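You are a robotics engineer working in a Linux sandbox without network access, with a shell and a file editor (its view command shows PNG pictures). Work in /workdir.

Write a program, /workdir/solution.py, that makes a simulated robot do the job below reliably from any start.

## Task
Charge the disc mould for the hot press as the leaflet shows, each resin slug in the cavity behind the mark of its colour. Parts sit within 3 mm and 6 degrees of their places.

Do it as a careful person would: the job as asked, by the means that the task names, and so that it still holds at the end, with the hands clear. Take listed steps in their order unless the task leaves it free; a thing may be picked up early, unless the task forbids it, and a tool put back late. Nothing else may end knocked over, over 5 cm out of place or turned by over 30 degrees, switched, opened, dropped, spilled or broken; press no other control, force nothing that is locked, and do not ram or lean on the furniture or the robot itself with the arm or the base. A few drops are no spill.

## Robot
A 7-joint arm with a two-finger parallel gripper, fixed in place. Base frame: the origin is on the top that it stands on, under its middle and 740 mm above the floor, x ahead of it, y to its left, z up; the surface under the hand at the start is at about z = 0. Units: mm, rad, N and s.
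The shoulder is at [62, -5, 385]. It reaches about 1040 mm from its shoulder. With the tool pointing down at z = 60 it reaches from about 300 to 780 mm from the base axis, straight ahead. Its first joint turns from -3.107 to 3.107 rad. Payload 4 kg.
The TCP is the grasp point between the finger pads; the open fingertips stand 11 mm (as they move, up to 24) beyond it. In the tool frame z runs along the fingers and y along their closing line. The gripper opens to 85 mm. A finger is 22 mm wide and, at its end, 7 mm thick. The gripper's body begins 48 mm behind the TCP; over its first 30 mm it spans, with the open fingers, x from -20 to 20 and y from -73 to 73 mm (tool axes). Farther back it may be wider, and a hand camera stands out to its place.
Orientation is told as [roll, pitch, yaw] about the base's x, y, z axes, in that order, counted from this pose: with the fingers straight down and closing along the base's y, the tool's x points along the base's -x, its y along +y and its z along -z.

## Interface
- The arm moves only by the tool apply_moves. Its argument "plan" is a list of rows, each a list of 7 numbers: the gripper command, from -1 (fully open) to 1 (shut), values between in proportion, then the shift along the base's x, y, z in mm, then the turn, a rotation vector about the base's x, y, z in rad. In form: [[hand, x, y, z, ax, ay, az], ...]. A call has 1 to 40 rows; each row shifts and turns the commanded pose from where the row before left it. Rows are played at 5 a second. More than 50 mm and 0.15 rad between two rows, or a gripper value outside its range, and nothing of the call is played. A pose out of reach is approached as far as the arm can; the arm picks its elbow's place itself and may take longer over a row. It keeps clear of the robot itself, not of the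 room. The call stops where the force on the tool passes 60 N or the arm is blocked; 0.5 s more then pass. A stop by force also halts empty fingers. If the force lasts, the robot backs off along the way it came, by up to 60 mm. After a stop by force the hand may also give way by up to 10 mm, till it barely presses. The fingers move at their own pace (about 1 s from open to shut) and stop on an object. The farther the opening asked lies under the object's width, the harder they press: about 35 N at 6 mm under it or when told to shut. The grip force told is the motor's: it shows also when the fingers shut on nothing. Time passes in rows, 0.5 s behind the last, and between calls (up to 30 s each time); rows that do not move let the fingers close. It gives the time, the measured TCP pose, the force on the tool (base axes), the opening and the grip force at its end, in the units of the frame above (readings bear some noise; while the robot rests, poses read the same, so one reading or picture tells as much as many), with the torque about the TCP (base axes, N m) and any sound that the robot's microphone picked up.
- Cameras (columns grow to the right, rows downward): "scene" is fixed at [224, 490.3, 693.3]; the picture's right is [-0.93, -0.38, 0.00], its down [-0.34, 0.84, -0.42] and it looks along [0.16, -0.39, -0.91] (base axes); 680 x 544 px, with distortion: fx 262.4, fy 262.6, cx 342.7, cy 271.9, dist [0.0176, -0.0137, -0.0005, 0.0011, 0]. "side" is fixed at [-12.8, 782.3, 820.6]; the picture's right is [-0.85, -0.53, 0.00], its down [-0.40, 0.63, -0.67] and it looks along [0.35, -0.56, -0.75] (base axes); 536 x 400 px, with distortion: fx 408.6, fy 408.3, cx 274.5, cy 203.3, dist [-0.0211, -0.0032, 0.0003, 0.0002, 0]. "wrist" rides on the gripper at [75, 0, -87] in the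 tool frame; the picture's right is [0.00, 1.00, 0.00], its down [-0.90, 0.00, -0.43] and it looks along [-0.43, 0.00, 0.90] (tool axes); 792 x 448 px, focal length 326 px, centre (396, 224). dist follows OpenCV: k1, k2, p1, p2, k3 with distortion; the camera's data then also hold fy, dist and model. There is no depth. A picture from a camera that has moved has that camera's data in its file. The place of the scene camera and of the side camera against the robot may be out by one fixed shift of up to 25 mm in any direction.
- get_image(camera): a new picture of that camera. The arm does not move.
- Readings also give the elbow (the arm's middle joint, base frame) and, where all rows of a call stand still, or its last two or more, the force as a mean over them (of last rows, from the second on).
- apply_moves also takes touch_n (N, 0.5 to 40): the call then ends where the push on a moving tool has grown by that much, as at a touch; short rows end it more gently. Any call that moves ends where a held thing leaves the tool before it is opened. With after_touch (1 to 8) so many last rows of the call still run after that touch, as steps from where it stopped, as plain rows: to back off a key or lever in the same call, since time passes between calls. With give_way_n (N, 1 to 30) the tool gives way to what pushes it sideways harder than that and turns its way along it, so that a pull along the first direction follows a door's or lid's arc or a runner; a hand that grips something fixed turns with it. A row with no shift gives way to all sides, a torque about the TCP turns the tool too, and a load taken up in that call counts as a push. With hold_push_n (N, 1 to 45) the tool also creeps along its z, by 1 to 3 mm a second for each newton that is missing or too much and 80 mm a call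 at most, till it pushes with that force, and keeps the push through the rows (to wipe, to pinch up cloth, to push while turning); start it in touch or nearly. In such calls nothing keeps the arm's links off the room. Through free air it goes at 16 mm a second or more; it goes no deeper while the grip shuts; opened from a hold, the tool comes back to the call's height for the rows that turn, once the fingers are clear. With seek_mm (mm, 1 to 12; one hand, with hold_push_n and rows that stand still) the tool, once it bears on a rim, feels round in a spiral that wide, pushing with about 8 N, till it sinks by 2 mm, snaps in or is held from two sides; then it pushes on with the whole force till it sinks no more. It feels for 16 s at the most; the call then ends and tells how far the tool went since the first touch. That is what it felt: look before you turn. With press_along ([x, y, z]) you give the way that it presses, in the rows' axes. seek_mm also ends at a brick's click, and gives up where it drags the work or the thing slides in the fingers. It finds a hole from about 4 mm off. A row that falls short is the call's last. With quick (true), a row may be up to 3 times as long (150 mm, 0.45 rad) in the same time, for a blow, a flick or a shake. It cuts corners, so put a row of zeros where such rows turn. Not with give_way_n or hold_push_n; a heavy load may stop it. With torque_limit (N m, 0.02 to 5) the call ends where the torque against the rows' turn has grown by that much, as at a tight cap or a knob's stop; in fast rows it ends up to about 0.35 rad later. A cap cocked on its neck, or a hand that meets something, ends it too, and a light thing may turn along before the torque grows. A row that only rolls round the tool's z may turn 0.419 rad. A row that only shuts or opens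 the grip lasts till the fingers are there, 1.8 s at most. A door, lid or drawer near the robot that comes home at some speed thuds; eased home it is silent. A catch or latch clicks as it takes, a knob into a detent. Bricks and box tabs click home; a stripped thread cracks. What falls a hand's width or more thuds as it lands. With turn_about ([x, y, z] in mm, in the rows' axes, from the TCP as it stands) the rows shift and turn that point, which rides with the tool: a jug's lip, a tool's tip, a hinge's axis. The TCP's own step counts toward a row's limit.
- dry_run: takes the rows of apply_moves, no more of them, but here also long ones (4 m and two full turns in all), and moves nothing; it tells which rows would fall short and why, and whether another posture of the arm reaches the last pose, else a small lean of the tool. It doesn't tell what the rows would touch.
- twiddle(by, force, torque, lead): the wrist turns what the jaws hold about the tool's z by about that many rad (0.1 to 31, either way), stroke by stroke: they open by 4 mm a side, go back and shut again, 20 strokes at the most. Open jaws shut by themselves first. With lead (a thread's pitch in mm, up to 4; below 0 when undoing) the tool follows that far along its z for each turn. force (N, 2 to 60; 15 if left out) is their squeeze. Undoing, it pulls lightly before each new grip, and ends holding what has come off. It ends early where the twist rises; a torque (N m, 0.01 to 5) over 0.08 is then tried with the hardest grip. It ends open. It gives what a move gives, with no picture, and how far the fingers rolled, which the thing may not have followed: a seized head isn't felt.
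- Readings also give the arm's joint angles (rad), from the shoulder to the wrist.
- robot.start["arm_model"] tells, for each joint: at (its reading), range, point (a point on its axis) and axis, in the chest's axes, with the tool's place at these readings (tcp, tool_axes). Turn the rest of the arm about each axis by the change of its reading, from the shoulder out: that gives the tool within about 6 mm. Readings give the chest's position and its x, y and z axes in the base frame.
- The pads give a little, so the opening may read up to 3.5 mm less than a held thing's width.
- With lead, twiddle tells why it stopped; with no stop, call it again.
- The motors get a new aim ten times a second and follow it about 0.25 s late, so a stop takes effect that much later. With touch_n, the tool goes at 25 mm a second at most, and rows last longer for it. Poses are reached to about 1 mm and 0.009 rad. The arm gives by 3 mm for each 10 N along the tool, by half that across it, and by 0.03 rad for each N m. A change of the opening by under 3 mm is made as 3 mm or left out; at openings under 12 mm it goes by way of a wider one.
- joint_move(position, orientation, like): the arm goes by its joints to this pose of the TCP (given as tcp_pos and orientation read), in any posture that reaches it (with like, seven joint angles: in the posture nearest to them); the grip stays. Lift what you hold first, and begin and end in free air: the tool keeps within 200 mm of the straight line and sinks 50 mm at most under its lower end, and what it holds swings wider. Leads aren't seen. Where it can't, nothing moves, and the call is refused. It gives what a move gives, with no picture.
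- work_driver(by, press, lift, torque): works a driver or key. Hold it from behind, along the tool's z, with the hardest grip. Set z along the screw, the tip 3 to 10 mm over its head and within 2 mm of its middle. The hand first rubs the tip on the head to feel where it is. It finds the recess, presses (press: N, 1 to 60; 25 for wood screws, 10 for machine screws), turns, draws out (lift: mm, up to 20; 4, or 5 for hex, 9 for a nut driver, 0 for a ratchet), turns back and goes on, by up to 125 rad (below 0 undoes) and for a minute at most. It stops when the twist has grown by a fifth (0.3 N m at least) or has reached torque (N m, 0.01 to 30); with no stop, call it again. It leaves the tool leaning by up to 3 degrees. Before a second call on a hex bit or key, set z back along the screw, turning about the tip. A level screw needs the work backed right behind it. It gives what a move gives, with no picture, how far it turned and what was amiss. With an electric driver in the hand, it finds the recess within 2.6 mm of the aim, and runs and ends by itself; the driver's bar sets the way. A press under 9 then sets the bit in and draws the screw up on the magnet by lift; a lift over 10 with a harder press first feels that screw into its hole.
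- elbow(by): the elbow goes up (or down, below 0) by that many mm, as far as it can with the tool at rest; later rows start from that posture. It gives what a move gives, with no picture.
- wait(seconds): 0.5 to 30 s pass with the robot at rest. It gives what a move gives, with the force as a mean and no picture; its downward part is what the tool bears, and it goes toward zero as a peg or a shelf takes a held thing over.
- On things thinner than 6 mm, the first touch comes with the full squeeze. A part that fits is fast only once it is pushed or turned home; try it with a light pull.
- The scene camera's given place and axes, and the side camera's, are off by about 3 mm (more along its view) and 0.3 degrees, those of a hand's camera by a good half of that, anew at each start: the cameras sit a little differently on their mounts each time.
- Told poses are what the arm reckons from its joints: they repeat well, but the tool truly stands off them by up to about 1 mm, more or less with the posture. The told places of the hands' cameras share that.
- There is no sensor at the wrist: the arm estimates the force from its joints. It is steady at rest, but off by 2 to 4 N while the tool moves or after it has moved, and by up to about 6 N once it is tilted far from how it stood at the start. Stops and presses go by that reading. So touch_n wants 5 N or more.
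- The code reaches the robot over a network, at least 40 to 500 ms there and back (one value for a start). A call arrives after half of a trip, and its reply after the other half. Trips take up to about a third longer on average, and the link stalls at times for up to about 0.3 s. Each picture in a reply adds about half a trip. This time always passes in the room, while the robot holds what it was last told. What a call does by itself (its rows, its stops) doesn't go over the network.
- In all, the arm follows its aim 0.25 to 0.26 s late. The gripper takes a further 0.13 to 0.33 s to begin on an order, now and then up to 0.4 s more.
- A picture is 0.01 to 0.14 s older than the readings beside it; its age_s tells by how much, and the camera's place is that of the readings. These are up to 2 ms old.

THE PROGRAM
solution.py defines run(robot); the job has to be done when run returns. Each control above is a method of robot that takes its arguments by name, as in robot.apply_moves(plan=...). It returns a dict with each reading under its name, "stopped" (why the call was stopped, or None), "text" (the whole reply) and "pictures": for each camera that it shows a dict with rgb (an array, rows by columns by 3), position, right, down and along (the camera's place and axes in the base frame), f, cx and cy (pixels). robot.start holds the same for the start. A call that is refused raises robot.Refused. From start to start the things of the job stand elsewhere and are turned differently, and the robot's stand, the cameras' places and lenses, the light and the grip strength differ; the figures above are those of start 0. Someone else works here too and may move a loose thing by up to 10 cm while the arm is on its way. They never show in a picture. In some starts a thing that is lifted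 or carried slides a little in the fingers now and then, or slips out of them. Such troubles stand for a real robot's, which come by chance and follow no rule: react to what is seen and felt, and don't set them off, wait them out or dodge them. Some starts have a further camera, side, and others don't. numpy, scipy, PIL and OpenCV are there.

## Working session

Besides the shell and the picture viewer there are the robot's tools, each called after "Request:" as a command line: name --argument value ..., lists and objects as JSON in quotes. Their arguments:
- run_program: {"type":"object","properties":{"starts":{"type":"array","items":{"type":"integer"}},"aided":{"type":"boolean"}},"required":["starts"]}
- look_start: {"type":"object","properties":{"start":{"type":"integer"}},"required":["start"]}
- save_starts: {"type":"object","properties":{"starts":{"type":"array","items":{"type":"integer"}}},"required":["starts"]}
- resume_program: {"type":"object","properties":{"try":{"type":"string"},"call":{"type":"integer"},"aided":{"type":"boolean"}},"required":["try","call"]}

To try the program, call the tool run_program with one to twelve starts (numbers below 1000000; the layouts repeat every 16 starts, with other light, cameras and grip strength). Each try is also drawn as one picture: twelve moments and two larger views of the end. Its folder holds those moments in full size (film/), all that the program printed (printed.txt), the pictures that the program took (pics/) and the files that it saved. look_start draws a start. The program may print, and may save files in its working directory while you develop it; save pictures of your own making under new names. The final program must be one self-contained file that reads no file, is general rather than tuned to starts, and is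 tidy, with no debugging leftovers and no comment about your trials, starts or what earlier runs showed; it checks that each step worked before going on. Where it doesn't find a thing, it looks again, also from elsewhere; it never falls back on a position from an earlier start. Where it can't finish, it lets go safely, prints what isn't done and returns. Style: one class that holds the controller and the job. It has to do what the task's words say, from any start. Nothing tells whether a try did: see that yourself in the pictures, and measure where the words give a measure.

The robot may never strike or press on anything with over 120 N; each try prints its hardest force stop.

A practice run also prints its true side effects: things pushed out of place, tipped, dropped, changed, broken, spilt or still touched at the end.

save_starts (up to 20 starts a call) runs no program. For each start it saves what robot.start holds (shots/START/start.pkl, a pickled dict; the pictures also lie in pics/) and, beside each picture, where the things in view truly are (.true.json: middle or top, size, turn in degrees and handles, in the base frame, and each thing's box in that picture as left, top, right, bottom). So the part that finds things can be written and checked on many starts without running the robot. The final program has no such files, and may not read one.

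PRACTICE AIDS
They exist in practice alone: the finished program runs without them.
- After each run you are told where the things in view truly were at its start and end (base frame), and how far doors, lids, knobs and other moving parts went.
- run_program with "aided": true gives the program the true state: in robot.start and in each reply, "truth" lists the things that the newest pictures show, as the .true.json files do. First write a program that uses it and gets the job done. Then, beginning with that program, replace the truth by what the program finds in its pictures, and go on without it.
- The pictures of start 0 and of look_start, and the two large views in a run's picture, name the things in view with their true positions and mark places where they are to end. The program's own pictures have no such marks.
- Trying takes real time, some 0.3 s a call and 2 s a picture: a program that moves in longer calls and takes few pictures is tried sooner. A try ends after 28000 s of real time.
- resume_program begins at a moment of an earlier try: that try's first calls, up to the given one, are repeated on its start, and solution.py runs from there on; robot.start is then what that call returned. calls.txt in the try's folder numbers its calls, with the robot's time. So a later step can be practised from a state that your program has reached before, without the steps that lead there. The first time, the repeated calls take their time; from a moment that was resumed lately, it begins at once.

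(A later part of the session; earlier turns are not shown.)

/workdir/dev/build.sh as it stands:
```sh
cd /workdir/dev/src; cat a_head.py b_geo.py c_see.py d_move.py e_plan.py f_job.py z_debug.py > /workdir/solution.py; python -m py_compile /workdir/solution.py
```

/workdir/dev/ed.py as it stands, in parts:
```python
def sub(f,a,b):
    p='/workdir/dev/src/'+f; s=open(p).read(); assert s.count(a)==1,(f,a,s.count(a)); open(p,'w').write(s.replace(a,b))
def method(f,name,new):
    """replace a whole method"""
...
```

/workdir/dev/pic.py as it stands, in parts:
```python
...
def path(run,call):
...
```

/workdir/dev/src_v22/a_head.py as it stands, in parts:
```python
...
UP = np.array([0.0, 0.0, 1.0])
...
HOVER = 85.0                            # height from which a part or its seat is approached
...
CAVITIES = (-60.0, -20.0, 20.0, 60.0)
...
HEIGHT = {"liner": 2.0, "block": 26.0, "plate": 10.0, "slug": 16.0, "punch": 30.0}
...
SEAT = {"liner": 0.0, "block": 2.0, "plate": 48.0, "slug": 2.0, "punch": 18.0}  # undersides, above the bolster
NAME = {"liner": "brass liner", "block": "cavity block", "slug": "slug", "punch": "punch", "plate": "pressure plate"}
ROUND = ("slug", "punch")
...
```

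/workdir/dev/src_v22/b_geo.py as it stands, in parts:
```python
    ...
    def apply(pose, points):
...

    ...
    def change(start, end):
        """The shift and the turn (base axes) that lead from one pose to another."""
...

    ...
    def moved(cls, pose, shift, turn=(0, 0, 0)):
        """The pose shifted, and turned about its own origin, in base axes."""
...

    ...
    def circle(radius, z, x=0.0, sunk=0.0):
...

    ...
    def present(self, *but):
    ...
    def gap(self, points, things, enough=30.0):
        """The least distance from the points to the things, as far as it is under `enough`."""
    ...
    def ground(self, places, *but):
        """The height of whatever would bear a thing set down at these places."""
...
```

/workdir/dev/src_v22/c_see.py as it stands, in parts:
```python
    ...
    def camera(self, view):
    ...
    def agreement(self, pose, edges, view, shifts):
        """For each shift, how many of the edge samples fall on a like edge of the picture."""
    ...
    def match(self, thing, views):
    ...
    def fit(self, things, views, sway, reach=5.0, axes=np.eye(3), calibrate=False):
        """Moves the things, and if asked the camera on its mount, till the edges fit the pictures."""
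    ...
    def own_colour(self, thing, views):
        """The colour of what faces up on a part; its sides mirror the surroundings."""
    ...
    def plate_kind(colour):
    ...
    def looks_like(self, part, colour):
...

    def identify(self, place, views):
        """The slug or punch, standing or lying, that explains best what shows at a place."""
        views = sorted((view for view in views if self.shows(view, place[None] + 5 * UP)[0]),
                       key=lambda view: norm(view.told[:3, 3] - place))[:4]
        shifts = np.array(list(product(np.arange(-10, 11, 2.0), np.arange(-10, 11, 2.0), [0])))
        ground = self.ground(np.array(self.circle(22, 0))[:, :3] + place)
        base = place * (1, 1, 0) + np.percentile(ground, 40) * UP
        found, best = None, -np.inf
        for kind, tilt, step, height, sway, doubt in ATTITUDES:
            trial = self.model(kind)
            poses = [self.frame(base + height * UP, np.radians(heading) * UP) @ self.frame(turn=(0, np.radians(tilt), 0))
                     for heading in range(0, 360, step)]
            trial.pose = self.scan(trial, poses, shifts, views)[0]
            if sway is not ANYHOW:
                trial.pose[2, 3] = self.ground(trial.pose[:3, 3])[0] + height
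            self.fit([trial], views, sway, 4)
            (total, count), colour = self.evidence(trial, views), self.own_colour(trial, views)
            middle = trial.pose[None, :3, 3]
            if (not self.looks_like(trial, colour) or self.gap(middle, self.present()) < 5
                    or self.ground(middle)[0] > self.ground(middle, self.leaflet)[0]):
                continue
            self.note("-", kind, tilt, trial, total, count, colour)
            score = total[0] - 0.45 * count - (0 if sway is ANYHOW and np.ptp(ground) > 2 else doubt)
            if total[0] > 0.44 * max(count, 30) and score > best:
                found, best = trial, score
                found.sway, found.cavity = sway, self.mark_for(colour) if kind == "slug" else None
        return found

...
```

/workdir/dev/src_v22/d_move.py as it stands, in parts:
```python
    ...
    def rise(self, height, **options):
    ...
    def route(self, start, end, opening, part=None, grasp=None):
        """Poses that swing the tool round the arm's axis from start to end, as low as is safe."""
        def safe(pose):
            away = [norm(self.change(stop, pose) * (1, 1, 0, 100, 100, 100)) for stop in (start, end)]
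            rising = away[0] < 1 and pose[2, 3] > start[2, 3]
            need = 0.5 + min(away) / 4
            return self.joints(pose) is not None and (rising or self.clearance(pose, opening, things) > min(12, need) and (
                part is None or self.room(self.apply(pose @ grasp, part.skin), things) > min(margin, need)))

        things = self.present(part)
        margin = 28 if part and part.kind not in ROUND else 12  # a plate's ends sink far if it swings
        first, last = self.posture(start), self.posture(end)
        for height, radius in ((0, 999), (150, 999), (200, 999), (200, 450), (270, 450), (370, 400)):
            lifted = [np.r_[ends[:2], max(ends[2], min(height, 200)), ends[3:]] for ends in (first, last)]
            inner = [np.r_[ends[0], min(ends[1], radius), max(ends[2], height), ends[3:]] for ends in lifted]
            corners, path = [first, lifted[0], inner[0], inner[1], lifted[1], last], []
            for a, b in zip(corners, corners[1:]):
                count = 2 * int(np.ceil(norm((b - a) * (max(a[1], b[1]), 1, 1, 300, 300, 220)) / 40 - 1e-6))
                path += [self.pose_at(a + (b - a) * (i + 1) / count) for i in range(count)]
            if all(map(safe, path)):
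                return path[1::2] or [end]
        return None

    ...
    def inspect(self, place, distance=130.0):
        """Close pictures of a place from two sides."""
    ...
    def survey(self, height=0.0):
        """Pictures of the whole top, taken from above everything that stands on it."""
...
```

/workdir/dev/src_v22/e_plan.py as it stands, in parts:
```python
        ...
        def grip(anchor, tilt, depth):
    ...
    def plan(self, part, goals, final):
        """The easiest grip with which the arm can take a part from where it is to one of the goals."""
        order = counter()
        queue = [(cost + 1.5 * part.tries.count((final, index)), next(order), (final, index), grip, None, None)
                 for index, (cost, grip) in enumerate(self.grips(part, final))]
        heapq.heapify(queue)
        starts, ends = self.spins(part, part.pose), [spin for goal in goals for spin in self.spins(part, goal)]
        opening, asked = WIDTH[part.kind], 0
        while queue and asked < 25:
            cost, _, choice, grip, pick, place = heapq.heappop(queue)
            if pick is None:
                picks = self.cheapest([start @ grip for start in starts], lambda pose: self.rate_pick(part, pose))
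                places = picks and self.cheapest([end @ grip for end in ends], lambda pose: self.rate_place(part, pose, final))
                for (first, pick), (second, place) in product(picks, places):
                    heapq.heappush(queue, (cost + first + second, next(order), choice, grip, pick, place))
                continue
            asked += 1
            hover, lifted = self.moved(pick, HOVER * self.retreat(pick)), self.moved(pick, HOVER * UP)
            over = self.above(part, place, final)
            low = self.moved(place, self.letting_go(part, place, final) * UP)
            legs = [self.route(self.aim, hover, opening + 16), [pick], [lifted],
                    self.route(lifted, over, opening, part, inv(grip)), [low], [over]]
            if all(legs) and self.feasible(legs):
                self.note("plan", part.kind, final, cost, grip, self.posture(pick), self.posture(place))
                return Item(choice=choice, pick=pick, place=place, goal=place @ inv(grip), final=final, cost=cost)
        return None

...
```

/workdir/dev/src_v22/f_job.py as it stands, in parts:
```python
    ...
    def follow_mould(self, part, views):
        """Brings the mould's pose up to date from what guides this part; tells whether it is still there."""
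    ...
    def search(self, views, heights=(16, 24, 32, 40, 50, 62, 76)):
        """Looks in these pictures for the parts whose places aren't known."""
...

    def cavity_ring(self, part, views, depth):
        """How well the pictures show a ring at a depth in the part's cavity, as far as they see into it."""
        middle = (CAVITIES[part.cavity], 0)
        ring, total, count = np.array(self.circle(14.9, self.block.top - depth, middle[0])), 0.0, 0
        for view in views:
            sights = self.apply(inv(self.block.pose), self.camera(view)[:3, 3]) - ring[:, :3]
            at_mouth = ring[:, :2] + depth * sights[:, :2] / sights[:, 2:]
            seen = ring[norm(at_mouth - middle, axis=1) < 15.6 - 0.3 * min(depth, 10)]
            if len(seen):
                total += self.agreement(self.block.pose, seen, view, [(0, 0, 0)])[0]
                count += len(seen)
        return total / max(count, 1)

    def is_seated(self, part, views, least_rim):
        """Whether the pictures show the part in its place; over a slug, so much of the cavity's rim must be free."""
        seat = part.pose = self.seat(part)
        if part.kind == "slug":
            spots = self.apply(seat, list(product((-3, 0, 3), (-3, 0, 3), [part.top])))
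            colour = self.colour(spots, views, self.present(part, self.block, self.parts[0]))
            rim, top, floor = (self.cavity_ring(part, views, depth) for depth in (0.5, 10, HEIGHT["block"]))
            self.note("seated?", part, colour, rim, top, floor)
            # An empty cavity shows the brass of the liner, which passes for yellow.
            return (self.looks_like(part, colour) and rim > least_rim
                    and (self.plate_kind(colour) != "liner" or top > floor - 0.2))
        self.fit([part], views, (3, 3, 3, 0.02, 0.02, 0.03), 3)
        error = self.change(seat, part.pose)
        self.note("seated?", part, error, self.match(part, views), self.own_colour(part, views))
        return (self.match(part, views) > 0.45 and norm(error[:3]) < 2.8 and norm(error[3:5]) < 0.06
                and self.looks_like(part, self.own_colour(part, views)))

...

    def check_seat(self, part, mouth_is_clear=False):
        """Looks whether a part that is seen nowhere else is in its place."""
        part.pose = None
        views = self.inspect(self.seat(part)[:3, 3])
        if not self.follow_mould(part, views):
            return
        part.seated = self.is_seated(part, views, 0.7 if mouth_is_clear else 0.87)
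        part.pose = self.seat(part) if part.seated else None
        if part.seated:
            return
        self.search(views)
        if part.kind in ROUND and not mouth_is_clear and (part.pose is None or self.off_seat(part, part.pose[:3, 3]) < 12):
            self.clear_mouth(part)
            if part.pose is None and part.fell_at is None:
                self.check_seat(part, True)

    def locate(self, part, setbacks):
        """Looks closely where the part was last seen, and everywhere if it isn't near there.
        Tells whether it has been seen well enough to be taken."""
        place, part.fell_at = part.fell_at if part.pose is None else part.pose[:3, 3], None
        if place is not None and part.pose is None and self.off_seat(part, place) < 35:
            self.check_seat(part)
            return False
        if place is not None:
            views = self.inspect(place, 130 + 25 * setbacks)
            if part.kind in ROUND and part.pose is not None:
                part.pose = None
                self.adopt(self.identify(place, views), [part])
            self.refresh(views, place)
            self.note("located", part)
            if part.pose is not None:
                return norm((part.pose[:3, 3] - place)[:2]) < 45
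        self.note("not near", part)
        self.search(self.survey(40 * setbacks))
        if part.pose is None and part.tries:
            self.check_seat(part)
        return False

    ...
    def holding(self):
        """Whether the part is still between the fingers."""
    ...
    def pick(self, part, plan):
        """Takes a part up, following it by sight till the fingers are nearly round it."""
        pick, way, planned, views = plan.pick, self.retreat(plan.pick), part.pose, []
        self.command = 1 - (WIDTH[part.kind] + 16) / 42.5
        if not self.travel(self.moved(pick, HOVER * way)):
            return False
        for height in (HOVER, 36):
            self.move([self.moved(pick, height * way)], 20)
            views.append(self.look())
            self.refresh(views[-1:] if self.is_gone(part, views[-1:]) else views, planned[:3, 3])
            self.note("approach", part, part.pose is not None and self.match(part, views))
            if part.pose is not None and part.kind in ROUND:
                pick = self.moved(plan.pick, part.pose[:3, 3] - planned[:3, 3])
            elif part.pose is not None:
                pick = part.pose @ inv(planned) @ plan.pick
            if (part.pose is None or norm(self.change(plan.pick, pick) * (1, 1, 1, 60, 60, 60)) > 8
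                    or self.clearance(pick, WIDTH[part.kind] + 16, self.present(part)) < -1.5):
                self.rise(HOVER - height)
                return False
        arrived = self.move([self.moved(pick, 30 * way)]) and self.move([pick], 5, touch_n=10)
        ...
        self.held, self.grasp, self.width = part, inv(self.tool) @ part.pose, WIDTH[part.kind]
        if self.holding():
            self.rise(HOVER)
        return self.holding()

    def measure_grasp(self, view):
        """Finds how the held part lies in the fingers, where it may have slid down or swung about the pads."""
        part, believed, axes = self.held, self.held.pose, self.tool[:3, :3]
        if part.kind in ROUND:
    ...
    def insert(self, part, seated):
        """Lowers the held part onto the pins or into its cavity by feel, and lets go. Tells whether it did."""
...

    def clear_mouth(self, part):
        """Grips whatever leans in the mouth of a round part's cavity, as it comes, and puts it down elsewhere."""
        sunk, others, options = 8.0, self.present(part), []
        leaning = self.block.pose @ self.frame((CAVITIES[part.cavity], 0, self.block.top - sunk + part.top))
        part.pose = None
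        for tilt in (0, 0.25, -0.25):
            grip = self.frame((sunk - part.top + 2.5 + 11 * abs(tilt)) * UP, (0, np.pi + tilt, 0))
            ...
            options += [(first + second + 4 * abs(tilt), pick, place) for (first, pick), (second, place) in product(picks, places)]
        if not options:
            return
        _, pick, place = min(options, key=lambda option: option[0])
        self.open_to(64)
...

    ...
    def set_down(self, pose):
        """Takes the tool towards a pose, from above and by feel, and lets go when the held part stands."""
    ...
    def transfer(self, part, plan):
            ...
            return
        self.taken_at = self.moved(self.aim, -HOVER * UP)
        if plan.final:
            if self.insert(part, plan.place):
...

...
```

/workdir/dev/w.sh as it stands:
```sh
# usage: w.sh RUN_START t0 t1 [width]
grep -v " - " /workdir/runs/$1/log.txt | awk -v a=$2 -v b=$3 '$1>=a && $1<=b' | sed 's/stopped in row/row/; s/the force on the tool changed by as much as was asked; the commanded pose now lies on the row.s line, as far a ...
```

```bash
cd /workdir; sh dev/w.sh 023_start100 575 720 190 | grep -v "mould\|stopped"; echo; sh dev/w.sh 023_start98 610 700 190 | grep -v "mould\|stopped"; echo;  sh dev/w.sh 024_start108 320 390 190 | grep -v "mould\|stopped"
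```

```text
 580.4 #387 located punch3@[307.9 573.8 16.2] y45.4 t14.8
 580.4 #388 plan punch True 2.58 T[2.13 0.000 25.2] tilt 8 [1.14 663.7 41.1 0.038 0.11 -0.33] [0.16 279.7 77.2 0.14 0.001 1.58]
 586.6 #392 approach punch3@[309.0 571.8 14.2] y45.6 t15.7 0.82
 589.5 #395 approach punch3@[309.7 571.9 16.5] y46.0 t20.1 0.76
 595.0 #398 gripped 34.9 38.4 [0.050 0.28 -0.098 -0.001 0.003 -0.000] [-0.40 4.10 1.60]
 605.2 #402 in hand punch3@[409.8 90.0 136.9] y99.0 t14.7 [0.52 1.38 -0.99 0.000 -0.000 0.000] 0.72
 605.2 #402 no room
 605.2 #402 PUT BACK punch3@[409.8 90.0 136.9] y99.0 t14.7
 618.4 #404 set down punch3@[311.6 572.0 17.5] y46.0 t20.1 [0.35 0.78 0.002 0.000 -0.000 -0.000]
 629.9 #413 located punch3@[314.4 573.7 16.2] y137.9 t13.0
 629.9 #414 plan punch True 1.05 T[0.000 0.000 25.3] tilt -0 [1.24 678.6 40.8 -0.16 0.16 0.78] [0.32 282.9 77.3 -0.000 -0.000 1.18]
 636.9 #418 approach punch3@[314.6 571.8 14.6] y137.6 t14.4 0.77
 639.8 #421 approach punch3@[313.6 572.3 17.2] y141.8 t17.3 0.74
 645.2 #424 gripped 34.6 37.5 [0.13 0.55 0.43 -0.002 -0.003 0.002] [0.90 3.00 2.70]
 655.7 #428 in hand punch3@[408.0 89.1 136.0] y111.6 t10.0 [-0.43 -0.42 -0.000 -0.000 -0.000 -0.000] 0.52
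 655.7 #428 no room
 655.7 #428 PUT BACK punch3@[408.0 89.1 136.0] y111.6 t10.0
 669.5 #430 set down punch3@[313.2 572.2 22.9] y141.6 t16.8 [0.026 0.75 6.13 0.007 -0.002 -0.000]
 681.6 #439 located punch3@[311.6 573.3 15.7] y-45.0 t7.1
 681.6 #440 plan punch True 1.95 T[-2.13 0.000 25.2] tilt -8 [1.16 629.0 40.9 -0.011 0.012 0.72] [0.43 312.4 77.2 -0.10 0.097 0.81]
 688.1 #444 approach punch3@[312.9 569.9 10.2] y-43.0 t2.5 0.90
 691.0 #447 approach punch3@[312.8 570.4 12.5] y-42.8 t2.5 0.90
 696.2 #450 gripped 33.5 38.3 [0.19 0.39 -0.54 0.000 0.000 -0.003] [-0.10 3.10 2.00]
 705.7 #454 in hand punch3@[259.1 89.2 137.4] y-78.9 t4.7 [0.42 0.11 -0.000 0.000 -0.000 -0.000] 0.88
 705.7 #454 align [69.1 -1.70 -66.4 0.077 -0.028 0.000] [-0.80 3.50 0.70]
 709.4 #457 in hand punch3@[328.9 89.6 70.6] y-78.8 t0.3 [0.15 0.000 -0.50 0.000 -0.000 -0.000] 0.84
 709.4 #457 align [0.026 0.30 0.35 0.003 -0.005 0.000] [0.20 0.20 0.60]
 712.9 #459 lowered 0.000 [0.074 -0.70 -1.65 0.004 -0.004 0.000] [-0.40 -1.50 4.20] [-0.090 0.020 0.20]

 615.1 #380 located punch3@[371.4 624.2 16.9] y137.5 t15.3
 615.1 #381 plan punch True 5.19 T[4.23 0.000 24.7] tilt 16 [1.13 681.8 41.8 -0.047 -0.054 0.55] [0.20 263.6 76.7 0.26 -0.090 1.24]
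 622.5 #385 approach punch3@[370.6 621.6 13.9] y137.3 t21.3 0.99
 625.8 #388 approach punch3@[370.3 620.6 16.1] y138.4 t26.8 0.97
 632.0 #391 gripped 34.4 38.8 [-0.051 0.23 1.06 -0.000 -0.002 0.001] [-0.10 0.50 -2.00]
 642.5 #395 in hand punch3@[409.7 140.1 137.4] y123.6 t15.2 [-0.015 -0.61 0.000 -0.000 0.000 -0.000] 0.60
 642.5 #395 no room
 642.5 #395 PUT BACK punch3@[409.7 140.1 137.4] y123.6 t15.2
 656.1 #397 set down punch3@[370.2 621.6 16.0] y138.6 t26.5 [0.55 1.23 1.06 0.005 0.001 0.004]
 670.4 #406 located punch3@[371.3 625.1 17.0] y138.9 t13.9
 670.4 #407 plan punch True 4.48 T[2.13 0.000 25.2] tilt 8 [1.18 706.8 41.9 -0.14 0.026 0.35] [0.35 276.7 77.2 0.12 -0.079 0.97]
 677.9 #411 approach punch3@[370.5 622.6 14.1] y138.6 t16.9 0.98
 681.0 #414 approach punch3@[370.6 622.8 15.7] y138.8 t17.0 0.89
 686.4 #417 gripped 34.0 38.5 [0.33 0.84 0.21 -0.001 0.002 -0.002] [0.000 -1.40 0.70]
 697.0 #421 in hand punch3@[409.9 139.5 138.8] y127.2 t6.8 [-0.26 -0.64 -0.99 -0.000 -0.000 -0.000] 0.86
 697.0 #421 align [-80.4 -1.70 -68.0 0.086 -0.085 0.52] [0.50 -1.60 -1.70]

 324.3 #235 located slug3@[259.0 413.0 16.0] y-0.2 t0.0
 324.3 #236 plan slug True 5.30 T[-5.80 0.000 24.2] tilt -16 [1.12 549.5 40.2 0.009 0.28 -0.032] [0.41 294.8 53.2 -0.15 0.23 0.58]
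 328.9 #240 approach slug3@[259.1 413.1 16.0] y-0.2 t0.0 0.95
 331.2 #243 approach slug3@[259.3 413.2 16.0] y-0.4 t0.0 0.94
 335.8 #246 gripped 28.8 42.2 [0.13 -0.12 -0.33 -0.002 -0.001 -0.000] [0.60 -0.10 1.80]
 344.6 #250 in hand slug3@[361.5 40.3 115.7] y-5.9 t2.9 [-0.13 0.56 -1.02 0.000 0.050 -0.000] 0.78
 344.6 #250 no room
 344.6 #250 PUT BACK slug3@[361.5 40.3 115.7] y-5.9 t2.9
 356.1 #252 set down slug3@[259.2 413.5 16.9] y-0.6 t2.9 [-0.37 0.28 -0.43 0.001 0.005 -0.002]
 365.1 #261 located slug3@[258.8 413.4 16.0] y0.0 t0.0
 365.1 #262 plan slug True 6.75 T[-9.09 0.000 24.4] tilt -24 [1.15 593.0 40.4 -0.038 0.42 0.090] [0.49 329.9 53.4 -0.21 0.36 0.53]
 370.1 #266 approach slug3@[259.1 413.6 16.0] y0.0 t0.0 0.94
 372.5 #269 approach slug3@[259.2 413.5 16.0] y-0.0 t0.0 0.93
 376.9 #272 gripped 28.8 41.6 [0.091 0.69 0.077 -0.002 -0.004 -0.002] [1.30 -0.90 1.30]
 385.5 #276 in hand slug3@[210.1 39.2 115.4] y-12.2 t0.0 [-0.62 0.066 -0.91 -0.000 0.000 0.000] 0.82
 385.5 #276 align [70.7 0.58 -51.4 0.000 -0.000 0.000] [0.30 -1.70 0.90]
 388.6 #279 in hand slug3@[281.4 39.1 63.6] y-12.3 t2.9 [0.42 -0.012 0.43 -0.000 0.050 0.000] 0.78
 388.6 #279 align [-0.13 1.69 -0.14 -0.043 0.026 -0.000] [0.10 -0.90 -0.30]
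```

```bash
cd /workdir/dev; python - <<'E'
import sys; sys.path.insert(0,'/workdir/dev')
from ed import *
F='f_job.py'
method(F,'cavity_ring','''    def cavity_ring(self, cavity, views, depth):
        """How well the pictures show a ring at a depth in a cavity, as far as they see into it."""
        middle = (CAVITIES[cavity], 0)
        ring, total, count = np.array(self.circle(14.9, self.block.top - depth, middle[0])), 0.0, 0
        for view in views:
            sights = self.apply(inv(self.block.pose), self.camera(view)[:3, 3]) - ring[:, :3]
            at_mouth = ring[:, :2] + depth * sights[:, :2] / sights[:, 2:]
            seen = ring[norm(at_mouth - middle, axis=1) < 15.6 - 0.3 * min(depth, 10)]
            if len(seen):
                total += self.agreement(self.block.pose, seen, view, [(0, 0, 0)])[0]
                count += len(seen)
        return total / max(count, 1)
''')
method(F,'is_seated','''    def is_seated(self, part, views, mouth_is_clear):
        """Whether the pictures show the part in its place in the mould."""
        seat = part.pose = self.seat(part)
        if part.kind == "slug":
            spots = self.apply(seat, list(product((-3, 0, 3), (-3, 0, 3), [part.top])))
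            colour = self.colour(spots, views, self.present(part, self.block, self.parts[0]))
            rim, top, floor = (self.cavity_ring(part.cavity, views, depth) for depth in (0.5, 10, HEIGHT["block"]))
            self.note("seated?", part, colour, rim, top, floor)
            if not self.looks_like(part, colour):
                return False
            # An empty cavity shows the brass of the liner, which passes for yellow.
            if self.plate_kind(colour) == "liner":
                return (mouth_is_clear or rim > 0.78) and top > floor - 0.1
            return mouth_is_clear or rim > 0.87
        self.fit([part], views, (3, 3, 3, 0.02, 0.02, 0.03), 3)
        error = self.change(seat, part.pose)
        self.note("seated?", part, error, self.match(part, views), self.own_colour(part, views))
        return (self.match(part, views) > 0.5 and norm(error[:3]) < (5 if part.kind == "punch" else 2.8)
                and norm(error[3:5]) < 0.06 and self.looks_like(part, self.own_colour(part, views)))
''')
method(F,'check_seat','''    def check_seat(self, part, mouth_is_clear=False):
        """Looks whether a part that is seen nowhere else is in its place, in a cavity's mouth, or nearby."""
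        part.pose = None
        views = self.inspect(self.seat(part)[:3, 3])
        if not self.follow_mould(part, views):
            return
        part.seated = self.is_seated(part, views, mouth_is_clear)
        part.pose = self.seat(part) if part.seated else None
        if part.seated:
            return
        covered = [punch.cavity for punch in self.parts
                   if part.kind in ROUND and not mouth_is_clear and punch.kind == "punch" and not punch.seated
                   and self.cavity_ring(punch.cavity, views, 0.5) < (0.87 if punch.cavity == part.cavity else 0.65)]
        if not covered:
            self.search(views)
        elif not any(self.clear_mouth(part, cavity) for cavity in covered):
            self.check_seat(part, True)
''')
sub(F,'''        self.search(self.survey(40 * setbacks))
        if part.pose is None and part.tries:
            self.check_seat(part)
        return False''','''        if part.tries:
            self.check_seat(part)
        if part.pose is None and part.fell_at is None and self.bolster.pose is not None:
            self.search(self.survey(40 * setbacks))
        return False''')
sub(F,'''    def clear_mouth(self, part):
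        """Grips whatever leans in the mouth of a round part's cavity, as it comes, and puts it down elsewhere."""''','''    def clear_mouth(self, part, cavity):
        """Grips a round part that leans in the mouth of a cavity, as it comes, and puts it down elsewhere.
        Tells whether there was anything to grip."""''')
sub(F,"CAVITIES[part.cavity], 0, self.block.top - sunk + part.top))\n        part.pose = None\n","CAVITIES[cavity], 0, self.block.top - sunk + part.top))\n")
sub(F,'''        if not options:
            return
''','''        if not options:
            return False
''')
sub(F,'''        self.rise(HOVER)
        if self.holding():
            self.set_down(place)
''','''        self.rise(HOVER)
        gripped = self.held is not None
        if self.holding():
            self.set_down(place)
        return gripped
''')
sub(F,'''        if self.holding():
            self.rise(HOVER)
        return self.holding()''','''        self.taken_at = self.aim
        if self.holding():
            self.rise(LIFT[part.kind])
        return self.holding()''')
sub(F,'''        self.taken_at = self.moved(self.aim, -HOVER * UP)
''','')
sub('e_plan.py',"self.moved(pick, HOVER * UP)\n","self.moved(pick, LIFT[part.kind] * UP)\n")
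sub('a_head.py','NAME = {','LIFT = {"liner": 85.0, "block": 85.0, "plate": 85.0, "slug": 48.0, "punch": 52.0}  # what can roll is carried low\nNAME = {')
sub('d_move.py',"((0, 999), (150, 999),","((0, 999), (115, 999), (150, 999),")
sub('c_see.py','''            middle = trial.pose[None, :3, 3]
            if (not self.looks_like(trial, colour) or self.gap(middle, self.present()) < 5
                    or self.ground(middle)[0] > self.ground(middle, self.leaflet)[0]):
                continue
''','''            if not self.looks_like(trial, colour) or not self.could_rest(trial):
                continue
''')
sub('c_see.py','''    def identify(self, place, views):''','''    def could_rest(self, part):
        """Whether a round part could lie like this: not within other things, on the leaflet or over a cavity."""
        middle, ends = part.pose[None, :3, 3], self.apply(part.pose, np.outer((-1, 1), part.top * UP))
        if self.block.pose is not None:
            x, y, _ = self.apply(inv(self.block.pose), middle[0])
            if np.hypot(np.subtract(CAVITIES, x), y).min() < (14 if self.block.seated else 5):
                return False
        return (self.gap(middle, self.present()) > 5 and self.gap(ends, self.present()) > -5
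                and self.ground(middle)[0] <= self.ground(middle, self.leaflet)[0])

    def identify(self, place, views):''')
E
sh build.sh; grep -h "seated? slug0" ../runs/01[5-9]*/log.txt ../runs/02*/log.txt | grep -E "\[0\.[7-9]" | awk '{printf "%.2f/%.2f ", $(NF-1)-$NF, $(NF-2)}' | tr ' ' '\n' | sort -n | head -8; grep -h "seated? slug[123]" ../runs/02*/log.txt | grep -E "\] 0.9" | grep -E "t0.0 \[0\.[5-9]" | cut -c1-120 | head -20
```

```text
0.01/0.91
0.03/0.89
0.22/0.91
0.23/0.94
0.24/0.88
0.28/0.84
0.28/0.94
0.28/0.95
 575.0 #343 seated? slug1@[281.2 220.6 29.0] y-90.0 t0.0 [0.68 0.55 0.25] 0.96 -0.049 0.54
 596.8 #355 seated? slug1@[281.1 220.6 29.0] y-90.0 t0.0 [0.68 0.55 0.25] 0.96 -0.069 0.50
 653.0 #386 seated? slug1@[281.1 220.5 29.0] y-90.0 t0.0 [0.67 0.55 0.24] 0.97 -0.034 0.53
 675.2 #398 seated? slug1@[281.1 220.8 29.0] y-90.0 t0.0 [0.67 0.54 0.24] 0.96 0.008 0.57
1012.4 #604 seated? slug1@[281.2 220.6 29.0] y-90.0 t0.0 [0.67 0.55 0.25] 0.96 -0.011 0.60
1033.1 #616 seated? slug1@[281.4 220.7 29.0] y-90.0 t0.0 [0.67 0.55 0.25] 0.96 -0.060 0.55
1088.7 #647 seated? slug1@[281.1 220.7 29.0] y-90.0 t0.0 [0.68 0.55 0.25] 0.96 -0.094 0.56
1109.3 #659 seated? slug1@[281.1 220.6 29.0] y-90.0 t0.0 [0.66 0.54 0.24] 0.96 -0.023 0.55
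1307.5 #798 seated? slug1@[281.2 220.7 29.0] y-90.0 t0.0 [0.67 0.54 0.25] 0.96 -0.011 0.59
1327.5 #810 seated? slug1@[280.9 220.6 29.0] y-90.0 t0.0 [0.65 0.53 0.24] 0.97 -0.000 0.57
1382.6 #841 seated? slug1@[281.1 220.7 29.0] y-90.0 t0.0 [0.68 0.56 0.25] 0.96 -0.054 0.57
1403.2 #853 seated? slug1@[281.2 220.6 29.0] y-90.0 t0.0 [0.67 0.55 0.25] 0.96 -0.025 0.61
1459.8 #884 seated? slug1@[281.1 220.7 29.0] y-90.0 t0.0 [0.68 0.55 0.25] 0.97 -0.005 0.55
1480.5 #896 seated? slug1@[281.2 220.7 29.0] y-90.0 t0.0 [0.66 0.54 0.24] 0.96 -0.057 0.58
```

```bash
cd /workdir/dev; python - <<'E'
import sys; sys.path.insert(0,'/workdir/dev')
from ed import *
F='f_job.py'
sub(F,'''            # An empty cavity shows the brass of the liner, which passes for yellow.
            if self.plate_kind(colour) == "liner":
                return (mouth_is_clear or rim > 0.78) and top > floor - 0.1
            return mouth_is_clear or rim > 0.87
''','''            # An empty cavity shows the brass of the liner, which passes for yellow.
            brassy = self.plate_kind(colour) == "liner"
            return rim > (0.7 if mouth_is_clear else 0.78 if brassy else 0.87) and (top > floor - 0.2 or not brassy)
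''')
sub('c_see.py',"< (14 if self.block.seated else 5):","< 14:")
E
sh build.sh; cat offline.py | head -60
```

```text
import sys,pickle,time,numpy as np,cv2
src=''.join(open('/workdir/dev/src/'+f).read() for f in ('a_head.py','b_geo.py','c_see.py'))
exec(src)
M=MouldCharger
def told(p):
    T=np.eye(4); T[:3]=np.array([p[k] for k in ('right','down','along','position')],float).T; return T
CIT=M.frame((75,0,-87.4))@M.frame(turn=(0,-np.arcsin(.4305),0))@M.frame(turn=(0,0,np.pi/2))
def setup(n):
    d=pickle.load(open(f'/workdir/data/{n}.pkl','rb'))
    m=M.__new__(M); m.mount=np.eye(4); m.note=lambda *a:None
    m.bolster,m.tray,m.rack,m.leaflet=[M.model(k) for k in ('bolster','tray','rack','leaflet')]
    m.parts=[M.model(k) for k in ['liner','block']+['slug']*4+['punch']*4+['plate']]
    for i in range(8): m.parts[2+i].cavity=i%4
    m.things=[M.model('stand',np.eye(4)),m.bolster,m.tray,m.rack,m.leaflet]+m.parts
    views=[]
    for v in d['views']:
        m.tool=told(v['pic'])@inv(CIT)
        if not views: m.find_pads(m.make_view(v['pic'],v['width']))
        views.append(m.make_view(v['pic'],v['width'])); views[-1].rgb=v['pic']['rgb']; views[-1].tag=v['tag']
    return m,views,d
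def draw(m,view,things=None,k=2):
    im=cv2.resize((np.clip(view.image*200,0,255)).astype(np.uint8)[:,:,::-1],None,fx=k,fy=k,interpolation=cv2.INTER_CUBIC)
    im[cv2.resize(view.clear,None,fx=k,fy=k)==0,0]=160
    for t in things or m.present():
        if t.kind=="stand": continue
        e=m.visible_edges(t,view)
        for p in m.trace(t.pose,e,view)[1]: cv2.circle(im,(int(round((p[0]+.5)*k-.5)),int(round((p[1]+.5)*k-.5))),1,(255,0,255),-1)
    return im
def desc(t):
    if t.pose is None: return t.kind+' LOST'
    R=t.pose[:3,:3]
    return '%s %s yaw %.1f tilt %.1f'%(t.kind,np.round(t.pose[:3,3],1),np.degrees(np.arctan2(R[1,0],R[0,0])),np.degrees(np.arccos(np.clip(R[2,2],-1,1))))
def flats(m,V):
    done=[]
    for t,h in ((m.parts[1],46),(m.parts[-1],30),(m.parts[0],22),(m.bolster,19),(m.tray,8)):
        m.find_flat(t,V,[h],LEVEL)
        if t.pose is not None: done.append(t); m.fit(done,V,LEVEL,5,calibrate=True)
    m.find_flat(m.rack,V,[8],LEVEL)
    m.find_leaflet(V)
    m.marks=m.read_marks(V)

KEY=dict(bolster='bolster',tray='charge',rack='plate board',leaflet='leaflet',liner='liner',block='block',slug='slug',punch='punch',plate='pressure')
def err(m,t,truth,V):
    if t.pose is None: return t.kind+' LOST!!!!!'
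    c=[x for x in truth if KEY[t.kind] in x['name']]; x=min(c,key=lambda x:norm(np.array(x['centre'][:2])-t.pose[:2,3]))
    e=t.pose[:3,3]-x['centre']; tilt=np.degrees(np.arccos(np.clip(t.pose[2,2],-1,1)))
    if t.kind not in HEIGHT: e[2]=0
    return '%s%s %.1f%s q%.2f'%(x['name'][:3] if t.kind=='slug' else t.kind[:3],t.cavity if t.kind=='slug' else '',norm(e),' t%d/%d'%(tilt,x['tilt']) if tilt>4 or x['tilt'] else '',m.match(t,V))
if __name__=='__main__':
    for n in sys.argv[1:]:
        m,views,d=setup(int(n)); V=views[:8]; t0=time.time()
        flats(m,V); t1=time.time()
        pickle.dump(([t.pose for t in m.things],m.mount,m.marks),open(f'/tmp/flat{n}.pkl','wb'))
        m.find_round(V,[16,24,32,40]); t2=time.time()
        print(n,'%.0f+%.0fs'%(t1-t0,t2-t1),'|'.join(err(m,t,d['truth'],V) for t in m.things[1:]),flush=True)
```

Request:
run_program --starts '[112,113,114,116,117,121,122,125]'

```text
start 112: the program ran to its end; ended at 756 s after 479 calls; force stops 0; side effects: none; picture: runs/025_start112/film.png
truly, at the start (base frame, mm): mould bolster middle [330.0, 200.0, 46.0], turned -90.0 degrees; brass liner plate middle [220.0, -98.0, 21.0], turned -76.0 degrees; cavity block middle [304.0, -76.0, 33.0], turned -76.0 degrees; pressure plate middle [388.0, -54.0, 25.0], turned -76.0 degrees; yellow resin slug middle [309.0, 447.0, 16.0], turned -90.0 degrees; mould punch middle [394.0, 639.0, 16.0], turned -27.0 degrees; black resin slug middle [309.0, 579.0, 16.0], turned -90.0 degrees; mould punch middle [381.0, 513.0, 23.0], turned -90.0 degrees; green resin slug middle [309.0, 381.0, 16.0], turned -90.0 degrees; mould punch middle [381.0, 447.0, 23.0], turned -90.0 degrees; blue resin slug middle [322.0, 528.0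, 16.0], turned 129.0 degrees; mould punch middle [381.0, 381.0, 23.0], turned -90.0 degrees; disc mould leaflet middle [563.0, 186.0, 133.0], turned -90.0 degrees; plate board middle [304.0, -76.0, 10.0], turned -76.0 degrees
truly, at the end (base frame, mm): mould bolster middle [330.0, 200.0, 46.0], turned -90.0 degrees; brass liner plate middle [330.0, 200.0, 20.0], turned 90.0 degrees; cavity block middle [329.0, 200.0, 34.0], turned 90.0 degrees; pressure plate middle [330.0, 201.0, 72.0], turned 90.0 degrees; yellow resin slug middle [329.0, 260.0, 29.0], turned -63.0 degrees; mould punch middle [329.0, 140.0, 52.0], turned -76.0 degrees; black resin slug middle [329.0, 221.0, 29.0], turned -104.0 degrees; mould punch middle [330.0, 220.0, 52.0], turned -72.0 degrees; green resin slug middle [329.0, 180.0, 29.0], turned -117.0 degrees; mould punch middle [330.0, 260.0, 52.0], turned -61.0 degrees; blue resin slug middle [330.0, 140.0, 29.0], turned 156.0 degrees; mould punch middle [329.0, 180.0, 52.0], turned -70.0 degrees; disc mould leaflet middle [563.0, 186.0, 133.0], turned -90.0 degrees; plate board middle [304.0, -76.0, 10.0], turned -76.0 degrees; charge board middle [345.0, 480.0, 4.0], turned -90.0 degrees
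The mould is charged.
clock 756.0 calls 479 cpu 53

start 113: the program ran to its end; ended at 1061 s after 737 calls; force stops 0; side effects: none; picture: runs/025_start113/film.png
truly, at the start (base frame, mm): mould bolster middle [280.0, 200.0, 46.0], turned -90.0 degrees; brass liner plate middle [184.0, -68.0, 21.0], turned -98.0 degrees; cavity block middle [271.0, -80.0, 33.0], turned -98.0 degrees; pressure plate middle [357.0, -92.0, 25.0], turned -98.0 degrees; yellow resin slug middle [259.0, 447.0, 16.0], turned -90.0 degrees; mould punch middle [360.0, 629.0, 16.0], turned -4.0 degrees; black resin slug middle [267.0, 609.0, 16.0], turned -112.0 degrees; mould punch middle [331.0, 513.0, 23.0], turned -90.0 degrees; green resin slug middle [259.0, 381.0, 16.0], turned -90.0 degrees; mould punch middle [331.0, 447.0, 23.0], turned -90.0 degrees; blue resin slug middle [259.0, 513.0, 16.0], turned -90.0 degrees; mould punch middle [480.0, 501.0, 15.0], turned 23.0 degrees; disc mould leaflet middle [530.0, 231.0, 133.0], turned -91.0 degrees; charge board middle [295.0, 480.0, 4.0], turned -90.0 degrees
truly, at the end (base frame, mm): mould bolster middle [280.0, 200.0, 46.0], turned -90.0 degrees; brass liner plate middle [280.0, 200.0, 20.0], turned 90.0 degrees; cavity block middle [280.0, 200.0, 34.0], turned 90.0 degrees; pressure plate middle [280.0, 200.0, 72.0], turned 90.0 degrees; yellow resin slug middle [280.0, 260.0, 29.0], turned -77.0 degrees; mould punch middle [279.0, 140.0, 52.0], turned -7.0 degrees; black resin slug middle [280.0, 220.0, 29.0], turned -137.0 degrees; mould punch middle [280.0, 220.0, 52.0], turned -70.0 degrees; green resin slug middle [280.0, 180.0, 29.0], turned -107.0 degrees; mould punch middle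 [281.0, 260.0, 52.0], turned 109.0 degrees; blue resin slug middle [280.0, 140.0, 29.0], turned -76.0 degrees; mould punch middle [280.0, 180.0, 52.0], turned 34.0 degrees; disc mould leaflet middle [531.0, 231.0, 133.0], turned -91.0 degrees; plate board middle [271.0, -80.0, 10.0], turned -98.0 degrees; charge board middle [295.0, 480.0, 4.0], turned -90.0 degrees
The mould is charged.
clock 1061.0 calls 737 cpu 97

start 114: the program ran to its end; ended at 638 s after 434 calls; force stops 0; side effects: none; picture: runs/025_start114/film.png
truly, at the start (base frame, mm): mould bolster middle [330.0, 200.0, 46.0], turned -90.0 degrees; brass liner plate middle [208.0, -93.0, 21.0], turned -84.0 degrees; cavity block middle [295.0, -84.0, 33.0], turned -84.0 degrees; pressure plate middle [381.0, -75.0, 25.0], turned -84.0 degrees; yellow resin slug middle [309.0, 447.0, 16.0], turned -90.0 degrees; mould punch middle [370.0, 624.0, 19.0], turned -84.0 degrees; black resin slug middle [309.0, 579.0, 16.0], turned -90.0 degrees; mould punch middle [381.0, 513.0, 23.0], turned -90.0 degrees; green resin slug middle [309.0, 381.0, 16.0], turned -90.0 degrees; mould punch middle [381.0, 447.0, 23.0], turned -90.0 degrees; blue resin slug middle [296.0, 511.0, 16.0], turned -76.0 degrees; mould punch middle [504.0, 675.0, 15.0], turned 67.0 degrees; charge board middle [345.0, 480.0, 4.0], turned -90.0 degrees
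truly, at the end (base frame, mm): mould bolster middle [330.0, 200.0, 46.0], turned -90.0 degrees; brass liner plate middle [330.0, 200.0, 20.0], turned 90.0 degrees; cavity block middle [330.0, 200.0, 34.0], turned 90.0 degrees; pressure plate middle [330.0, 201.0, 72.0], turned 90.0 degrees; yellow resin slug middle [330.0, 260.0, 29.0], turned -73.0 degrees; mould punch middle [331.0, 140.0, 52.0], turned -69.0 degrees; black resin slug middle [330.0, 220.0, 29.0], turned -117.0 degrees; mould punch middle [330.0, 219.0, 52.0], turned -87.0 degrees; green resin slug middle [330.0, 181.0, 29.0], turned -116.0 degrees; mould punch middle [330.0, 259.0, 52.0], turned -67.0 degrees; blue resin slug middle [330.0, 140.0, 29.0], turned -60.0 degrees; mould punch middle [330.0, 180.0, 52.0], turned 97.0 degrees; disc mould leaflet middle [556.0, 176.0, 133.0], turned -93.0 degrees; plate board middle [295.0, -84.0, 10.0], turned -84.0 degrees; charge board middle [345.0, 480.0, 4.0], turned -90.0 degrees
The mould is charged.
clock 638.0 calls 434 cpu 50

start 116: the program ran to its end; ended at 672 s after 430 calls; force stops 0; side effects: none; picture: runs/025_start116/film.png
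truly, at the start (base frame, mm): mould bolster middle [330.0, 150.0, 46.0], turned -90.0 degrees; brass liner plate middle [215.0, -122.0, 21.0], turned -93.0 degrees; cavity block middle [302.0, -126.0, 33.0], turned -93.0 degrees; pressure plate middle [389.0, -130.0, 25.0], turned -93.0 degrees; yellow resin slug middle [309.0, 397.0, 16.0], turned -90.0 degrees; mould punch middle [311.0, 573.0, 19.0], turned -155.0 degrees; black resin slug middle [316.0, 514.0, 16.0], turned 25.0 degrees; mould punch middle [381.0, 463.0, 23.0], turned -90.0 degrees; green resin slug middle [309.0, 331.0, 16.0], turned -90.0 degrees; mould punch middle [381.0, 397.0, 23.0], turned -90.0 degrees; blue resin slug middle [309.0, 463.0, 16.0], turned -90.0 degrees; mould punch middle [550.0, 570.0, 15.0], turned -73.0 degrees; charge board middle [345.0, 430.0, 4.0], turned -90.0 degrees; disc mould leaflet middle [542.0, 111.0, 133.0], turned -89.0 degrees
truly, at the end (base frame, mm): mould bolster middle [330.0, 150.0, 46.0], turned -90.0 degrees; brass liner plate middle [330.0, 150.0, 20.0], turned 90.0 degrees; cavity block middle [330.0, 150.0, 34.0], turned 90.0 degrees; pressure plate middle [330.0, 150.0, 72.0], turned 90.0 degrees; yellow resin slug middle [331.0, 210.0, 29.0], turned -59.0 degrees; mould punch middle [330.0, 91.0, 52.0], turned -156.0 degrees; black resin slug middle [331.0, 171.0, 29.0], turned -4.0 degrees; mould punch middle [331.0, 171.0, 52.0], turned -64.0 degrees; green resin slug middle [330.0, 131.0, 29.0], turned -115.0 degrees; mould punch middle [331.0, 210.0, 52.0], turned -61.0 degrees; blue resin slug middle [330.0, 90.0, 29.0], turned -71.0 degrees; mould punch middle [330.0, 131.0, 52.0], turned -35.0 degrees; disc mould leaflet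 middle [542.0, 111.0, 133.0], turned -89.0 degrees; plate board middle [302.0, -126.0, 10.0], turned -93.0 degrees; charge board middle [345.0, 430.0, 4.0], turned -90.0 degrees
The mould is charged.
clock 671.8 calls 430 cpu 51

start 117: the program ran to its end; ended at 766 s after 570 calls; force stops 0; side effects: none; picture: runs/025_start117/film.png
truly, at the start (base frame, mm): mould bolster middle [330.0, 150.0, 46.0], turned -90.0 degrees; brass liner plate middle [231.0, -101.0, 21.0], turned -100.0 degrees; cavity block middle [317.0, -115.0, 33.0], turned -100.0 degrees; pressure plate middle [403.0, -130.0, 25.0], turned -100.0 degrees; yellow resin slug middle [309.0, 397.0, 16.0], turned -90.0 degrees; mould punch middle [426.0, 576.0, 16.0], turned -49.0 degrees; black resin slug middle [318.0, 559.0, 16.0], turned 145.0 degrees; mould punch middle [381.0, 463.0, 23.0], turned -90.0 degrees; green resin slug middle [309.0, 331.0, 16.0], turned -90.0 degrees; mould punch middle [381.0, 397.0, 23.0], turned -90.0 degrees; blue resin slug middle [305.0, 446.0, 16.0], turned -19.0 degrees; mould punch middle [553.0, 447.0, 15.0], turned -12.0 degrees; disc mould leaflet middle [575.0, 139.0, 133.0], turned -90.0 degrees; plate board middle [317.0, -115.0, 10.0], turned -100.0 degrees
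truly, at the end (base frame, mm): mould bolster middle [330.0, 150.0, 46.0], turned -90.0 degrees; brass liner plate middle [330.0, 150.0, 20.0], turned 90.0 degrees; cavity block middle [330.0, 150.0, 34.0], turned 90.0 degrees; pressure plate middle [330.0, 151.0, 72.0], turned 90.0 degrees; yellow resin slug middle [330.0, 210.0, 29.0], turned -77.0 degrees; mould punch middle [330.0, 91.0, 52.0], turned -49.0 degrees; black resin slug middle [330.0, 170.0, 29.0], turned 143.0 degrees; mould punch middle [330.0, 170.0, 52.0], turned -76.0 degrees; green resin slug middle [329.0, 130.0, 29.0], turned -108.0 degrees; mould punch middle [330.0, 210.0, 52.0], turned -59.0 degrees; blue resin slug middle [329.0, 91.0, 29.0], turned 7.0 degrees; mould punch middle [329.0, 130.0, 52.0], turned 18.0 degrees; disc mould leaflet middle [575.0, 139.0, 133.0], turned -90.0 degrees; plate board middle [317.0, -115.0, 10.0], turned -100.0 degrees; charge board middle [345.0, 430.0, 4.0], turned -90.0 degrees
The mould is charged.
clock 765.5 calls 570 cpu 63

start 121: the program ran to its end; ended at 735 s after 450 calls; force stops 0; side effects: none; picture: runs/025_start121/film.png
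truly, at the start (base frame, mm): mould bolster middle [280.0, 100.0, 46.0], turned -90.0 degrees; brass liner plate middle [184.0, -210.0, 21.0], turned -89.0 degrees; cavity block middle [271.0, -208.0, 33.0], turned -89.0 degrees; pressure plate middle [358.0, -206.0, 25.0], turned -89.0 degrees; yellow resin slug middle [259.0, 347.0, 16.0], turned -90.0 degrees; mould punch middle [331.0, 479.0, 23.0], turned -90.0 degrees; black resin slug middle [264.0, 516.0, 14.0], turned -113.0 degrees; mould punch middle [331.0, 413.0, 23.0], turned -90.0 degrees; green resin slug middle [259.0, 281.0, 16.0], turned -90.0 degrees; mould punch middle [331.0, 347.0, 23.0], turned -90.0 degrees; blue resin slug middle [259.0, 413.0, 16.0], turned -90.0 degrees; mould punch middle [454.0, 363.0, 15.0], turned 5.0 degrees; charge board middle [295.0, 380.0, 4.0], turned -90.0 degrees
truly, at the end (base frame, mm): mould bolster middle [280.0, 100.0, 46.0], turned -90.0 degrees; brass liner plate middle [280.0, 100.0, 20.0], turned 90.0 degrees; cavity block middle [280.0, 100.0, 34.0], turned 90.0 degrees; pressure plate middle [280.0, 100.0, 72.0], turned 90.0 degrees; yellow resin slug middle [280.0, 160.0, 29.0], turned -58.0 degrees; mould punch middle [280.0, 80.0, 52.0], turned -86.0 degrees; black resin slug middle [280.0, 120.0, 29.0], turned -151.0 degrees; mould punch middle [280.0, 160.0, 52.0], turned -57.0 degrees; green resin slug middle [280.0, 79.0, 29.0], turned -136.0 degrees; mould punch middle [280.0, 120.0, 52.0], turned -66.0 degrees; blue resin slug middle [280.0, 40.0, 29.0], turned -78.0 degrees; mould punch middle [280.0, 40.0, 52.0], turned 34.0 degrees; disc mould leaflet middle [508.0, 76.0, 133.0], turned -89.0 degrees; plate board middle [271.0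, -208.0, 10.0], turned -89.0 degrees; charge board middle [295.0, 380.0, 4.0], turned -90.0 degrees
The mould is charged.
clock 734.4 calls 450 cpu 51

start 122: the program ran to its end; ended at 612 s after 428 calls; force stops 0; side effects: none; picture: runs/025_start122/film.png
truly, at the start (base frame, mm): mould bolster middle [280.0, 200.0, 46.0], turned -90.0 degrees; brass liner plate middle [200.0, -62.0, 21.0], turned -88.0 degrees; cavity block middle [287.0, -58.0, 33.0], turned -88.0 degrees; pressure plate middle [374.0, -55.0, 25.0], turned -88.0 degrees; yellow resin slug middle [259.0, 447.0, 16.0], turned -90.0 degrees; mould punch middle [365.0, 629.0, 15.0], turned -126.0 degrees; black resin slug middle [261.0, 618.0, 13.0], turned 127.0 degrees; mould punch middle [352.0, 500.0, 23.0], turned -146.0 degrees; green resin slug middle [259.0, 381.0, 16.0], turned -90.0 degrees; mould punch middle [331.0, 447.0, 23.0], turned -90.0 degrees; blue resin slug middle [261.0, 526.0, 16.0], turned 77.0 degrees; mould punch middle [331.0, 381.0, 23.0], turned -90.0 degrees; disc mould leaflet middle [531.0, 180.0, 133.0], turned -91.0 degrees; plate board middle [287.0, -58.0, 10.0], turned -88.0 degrees
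truly, at the end (base frame, mm): mould bolster middle [280.0, 200.0, 46.0], turned -90.0 degrees; brass liner plate middle [280.0, 200.0, 20.0], turned 90.0 degrees; cavity block middle [280.0, 200.0, 34.0], turned 90.0 degrees; pressure plate middle [280.0, 201.0, 72.0], turned 90.0 degrees; yellow resin slug middle [280.0, 260.0, 29.0], turned -68.0 degrees; mould punch middle [280.0, 141.0, 52.0], turned -111.0 degrees; black resin slug middle [280.0, 220.0, 29.0], turned 25.0 degrees; mould punch middle [280.0, 181.0, 52.0], turned -139.0 degrees; green resin slug middle [281.0, 180.0, 29.0], turned -111.0 degrees; mould punch middle [281.0, 260.0, 52.0], turned -71.0 degrees; blue resin slug middle [280.0, 140.0, 29.0], turned 68.0 degrees; mould punch middle [280.0, 220.0, 52.0], turned -75.0 degrees; disc mould leaflet middle [531.0, 180.0, 133.0], turned -91.0 degrees; plate board middle [287.0, -58.0, 10.0], turned -88.0 degrees; charge board middle [295.0, 480.0, 4.0], turned -90.0 degrees
The mould is charged.
clock 611.9 calls 428 cpu 51

start 125: the program ran to its end; ended at 651 s after 430 calls; force stops 0; side effects: none; picture: runs/025_start125/film.png
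truly, at the start (base frame, mm): mould bolster middle [330.0, 200.0, 46.0], turned -90.0 degrees; brass liner plate middle [241.0, -90.0, 21.0], turned -89.0 degrees; cavity block middle [328.0, -88.0, 33.0], turned -89.0 degrees; pressure plate middle [415.0, -86.0, 25.0], turned -89.0 degrees; yellow resin slug middle [309.0, 447.0, 16.0], turned -90.0 degrees; mould punch middle [406.0, 626.0, 19.0], turned 10.0 degrees; black resin slug middle [309.0, 579.0, 16.0], turned -90.0 degrees; mould punch middle [381.0, 513.0, 23.0], turned -90.0 degrees; green resin slug middle [309.0, 381.0, 16.0], turned -90.0 degrees; mould punch middle [381.0, 447.0, 23.0], turned -90.0 degrees; blue resin slug middle [309.0, 513.0, 16.0], turned -90.0 degrees; mould punch middle [202.0, 494.0, 15.0], turned 170.0 degrees; charge board middle [345.0, 480.0, 4.0], turned -90.0 degrees
truly, at the end (base frame, mm): mould bolster middle [330.0, 200.0, 46.0], turned -90.0 degrees; brass liner plate middle [330.0, 200.0, 20.0], turned 90.0 degrees; cavity block middle [330.0, 200.0, 34.0], turned 90.0 degrees; pressure plate middle [330.0, 201.0, 72.0], turned 90.0 degrees; yellow resin slug middle [329.0, 261.0, 29.0], turned -74.0 degrees; mould punch middle [330.0, 180.0, 52.0], turned 39.0 degrees; black resin slug middle [330.0, 221.0, 29.0], turned -120.0 degrees; mould punch middle [330.0, 220.0, 52.0], turned -73.0 degrees; green resin slug middle [330.0, 180.0, 29.0], turned -108.0 degrees; mould punch middle [330.0, 260.0, 52.0], turned -61.0 degrees; blue resin slug middle [330.0, 141.0, 29.0], turned -52.0 degrees; mould punch middle [331.0, 140.0, 52.0], turned 170.0 degrees; disc mould leaflet middle [573.0, 211.0, 133.0], turned -91.0 degrees; plate board middle [328.0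, -88.0, 10.0], turned -89.0 degrees; charge board middle [345.0, 480.0, 4.0], turned -90.0 degrees
The mould is charged.
clock 650.8 calls 430 cpu 50
```

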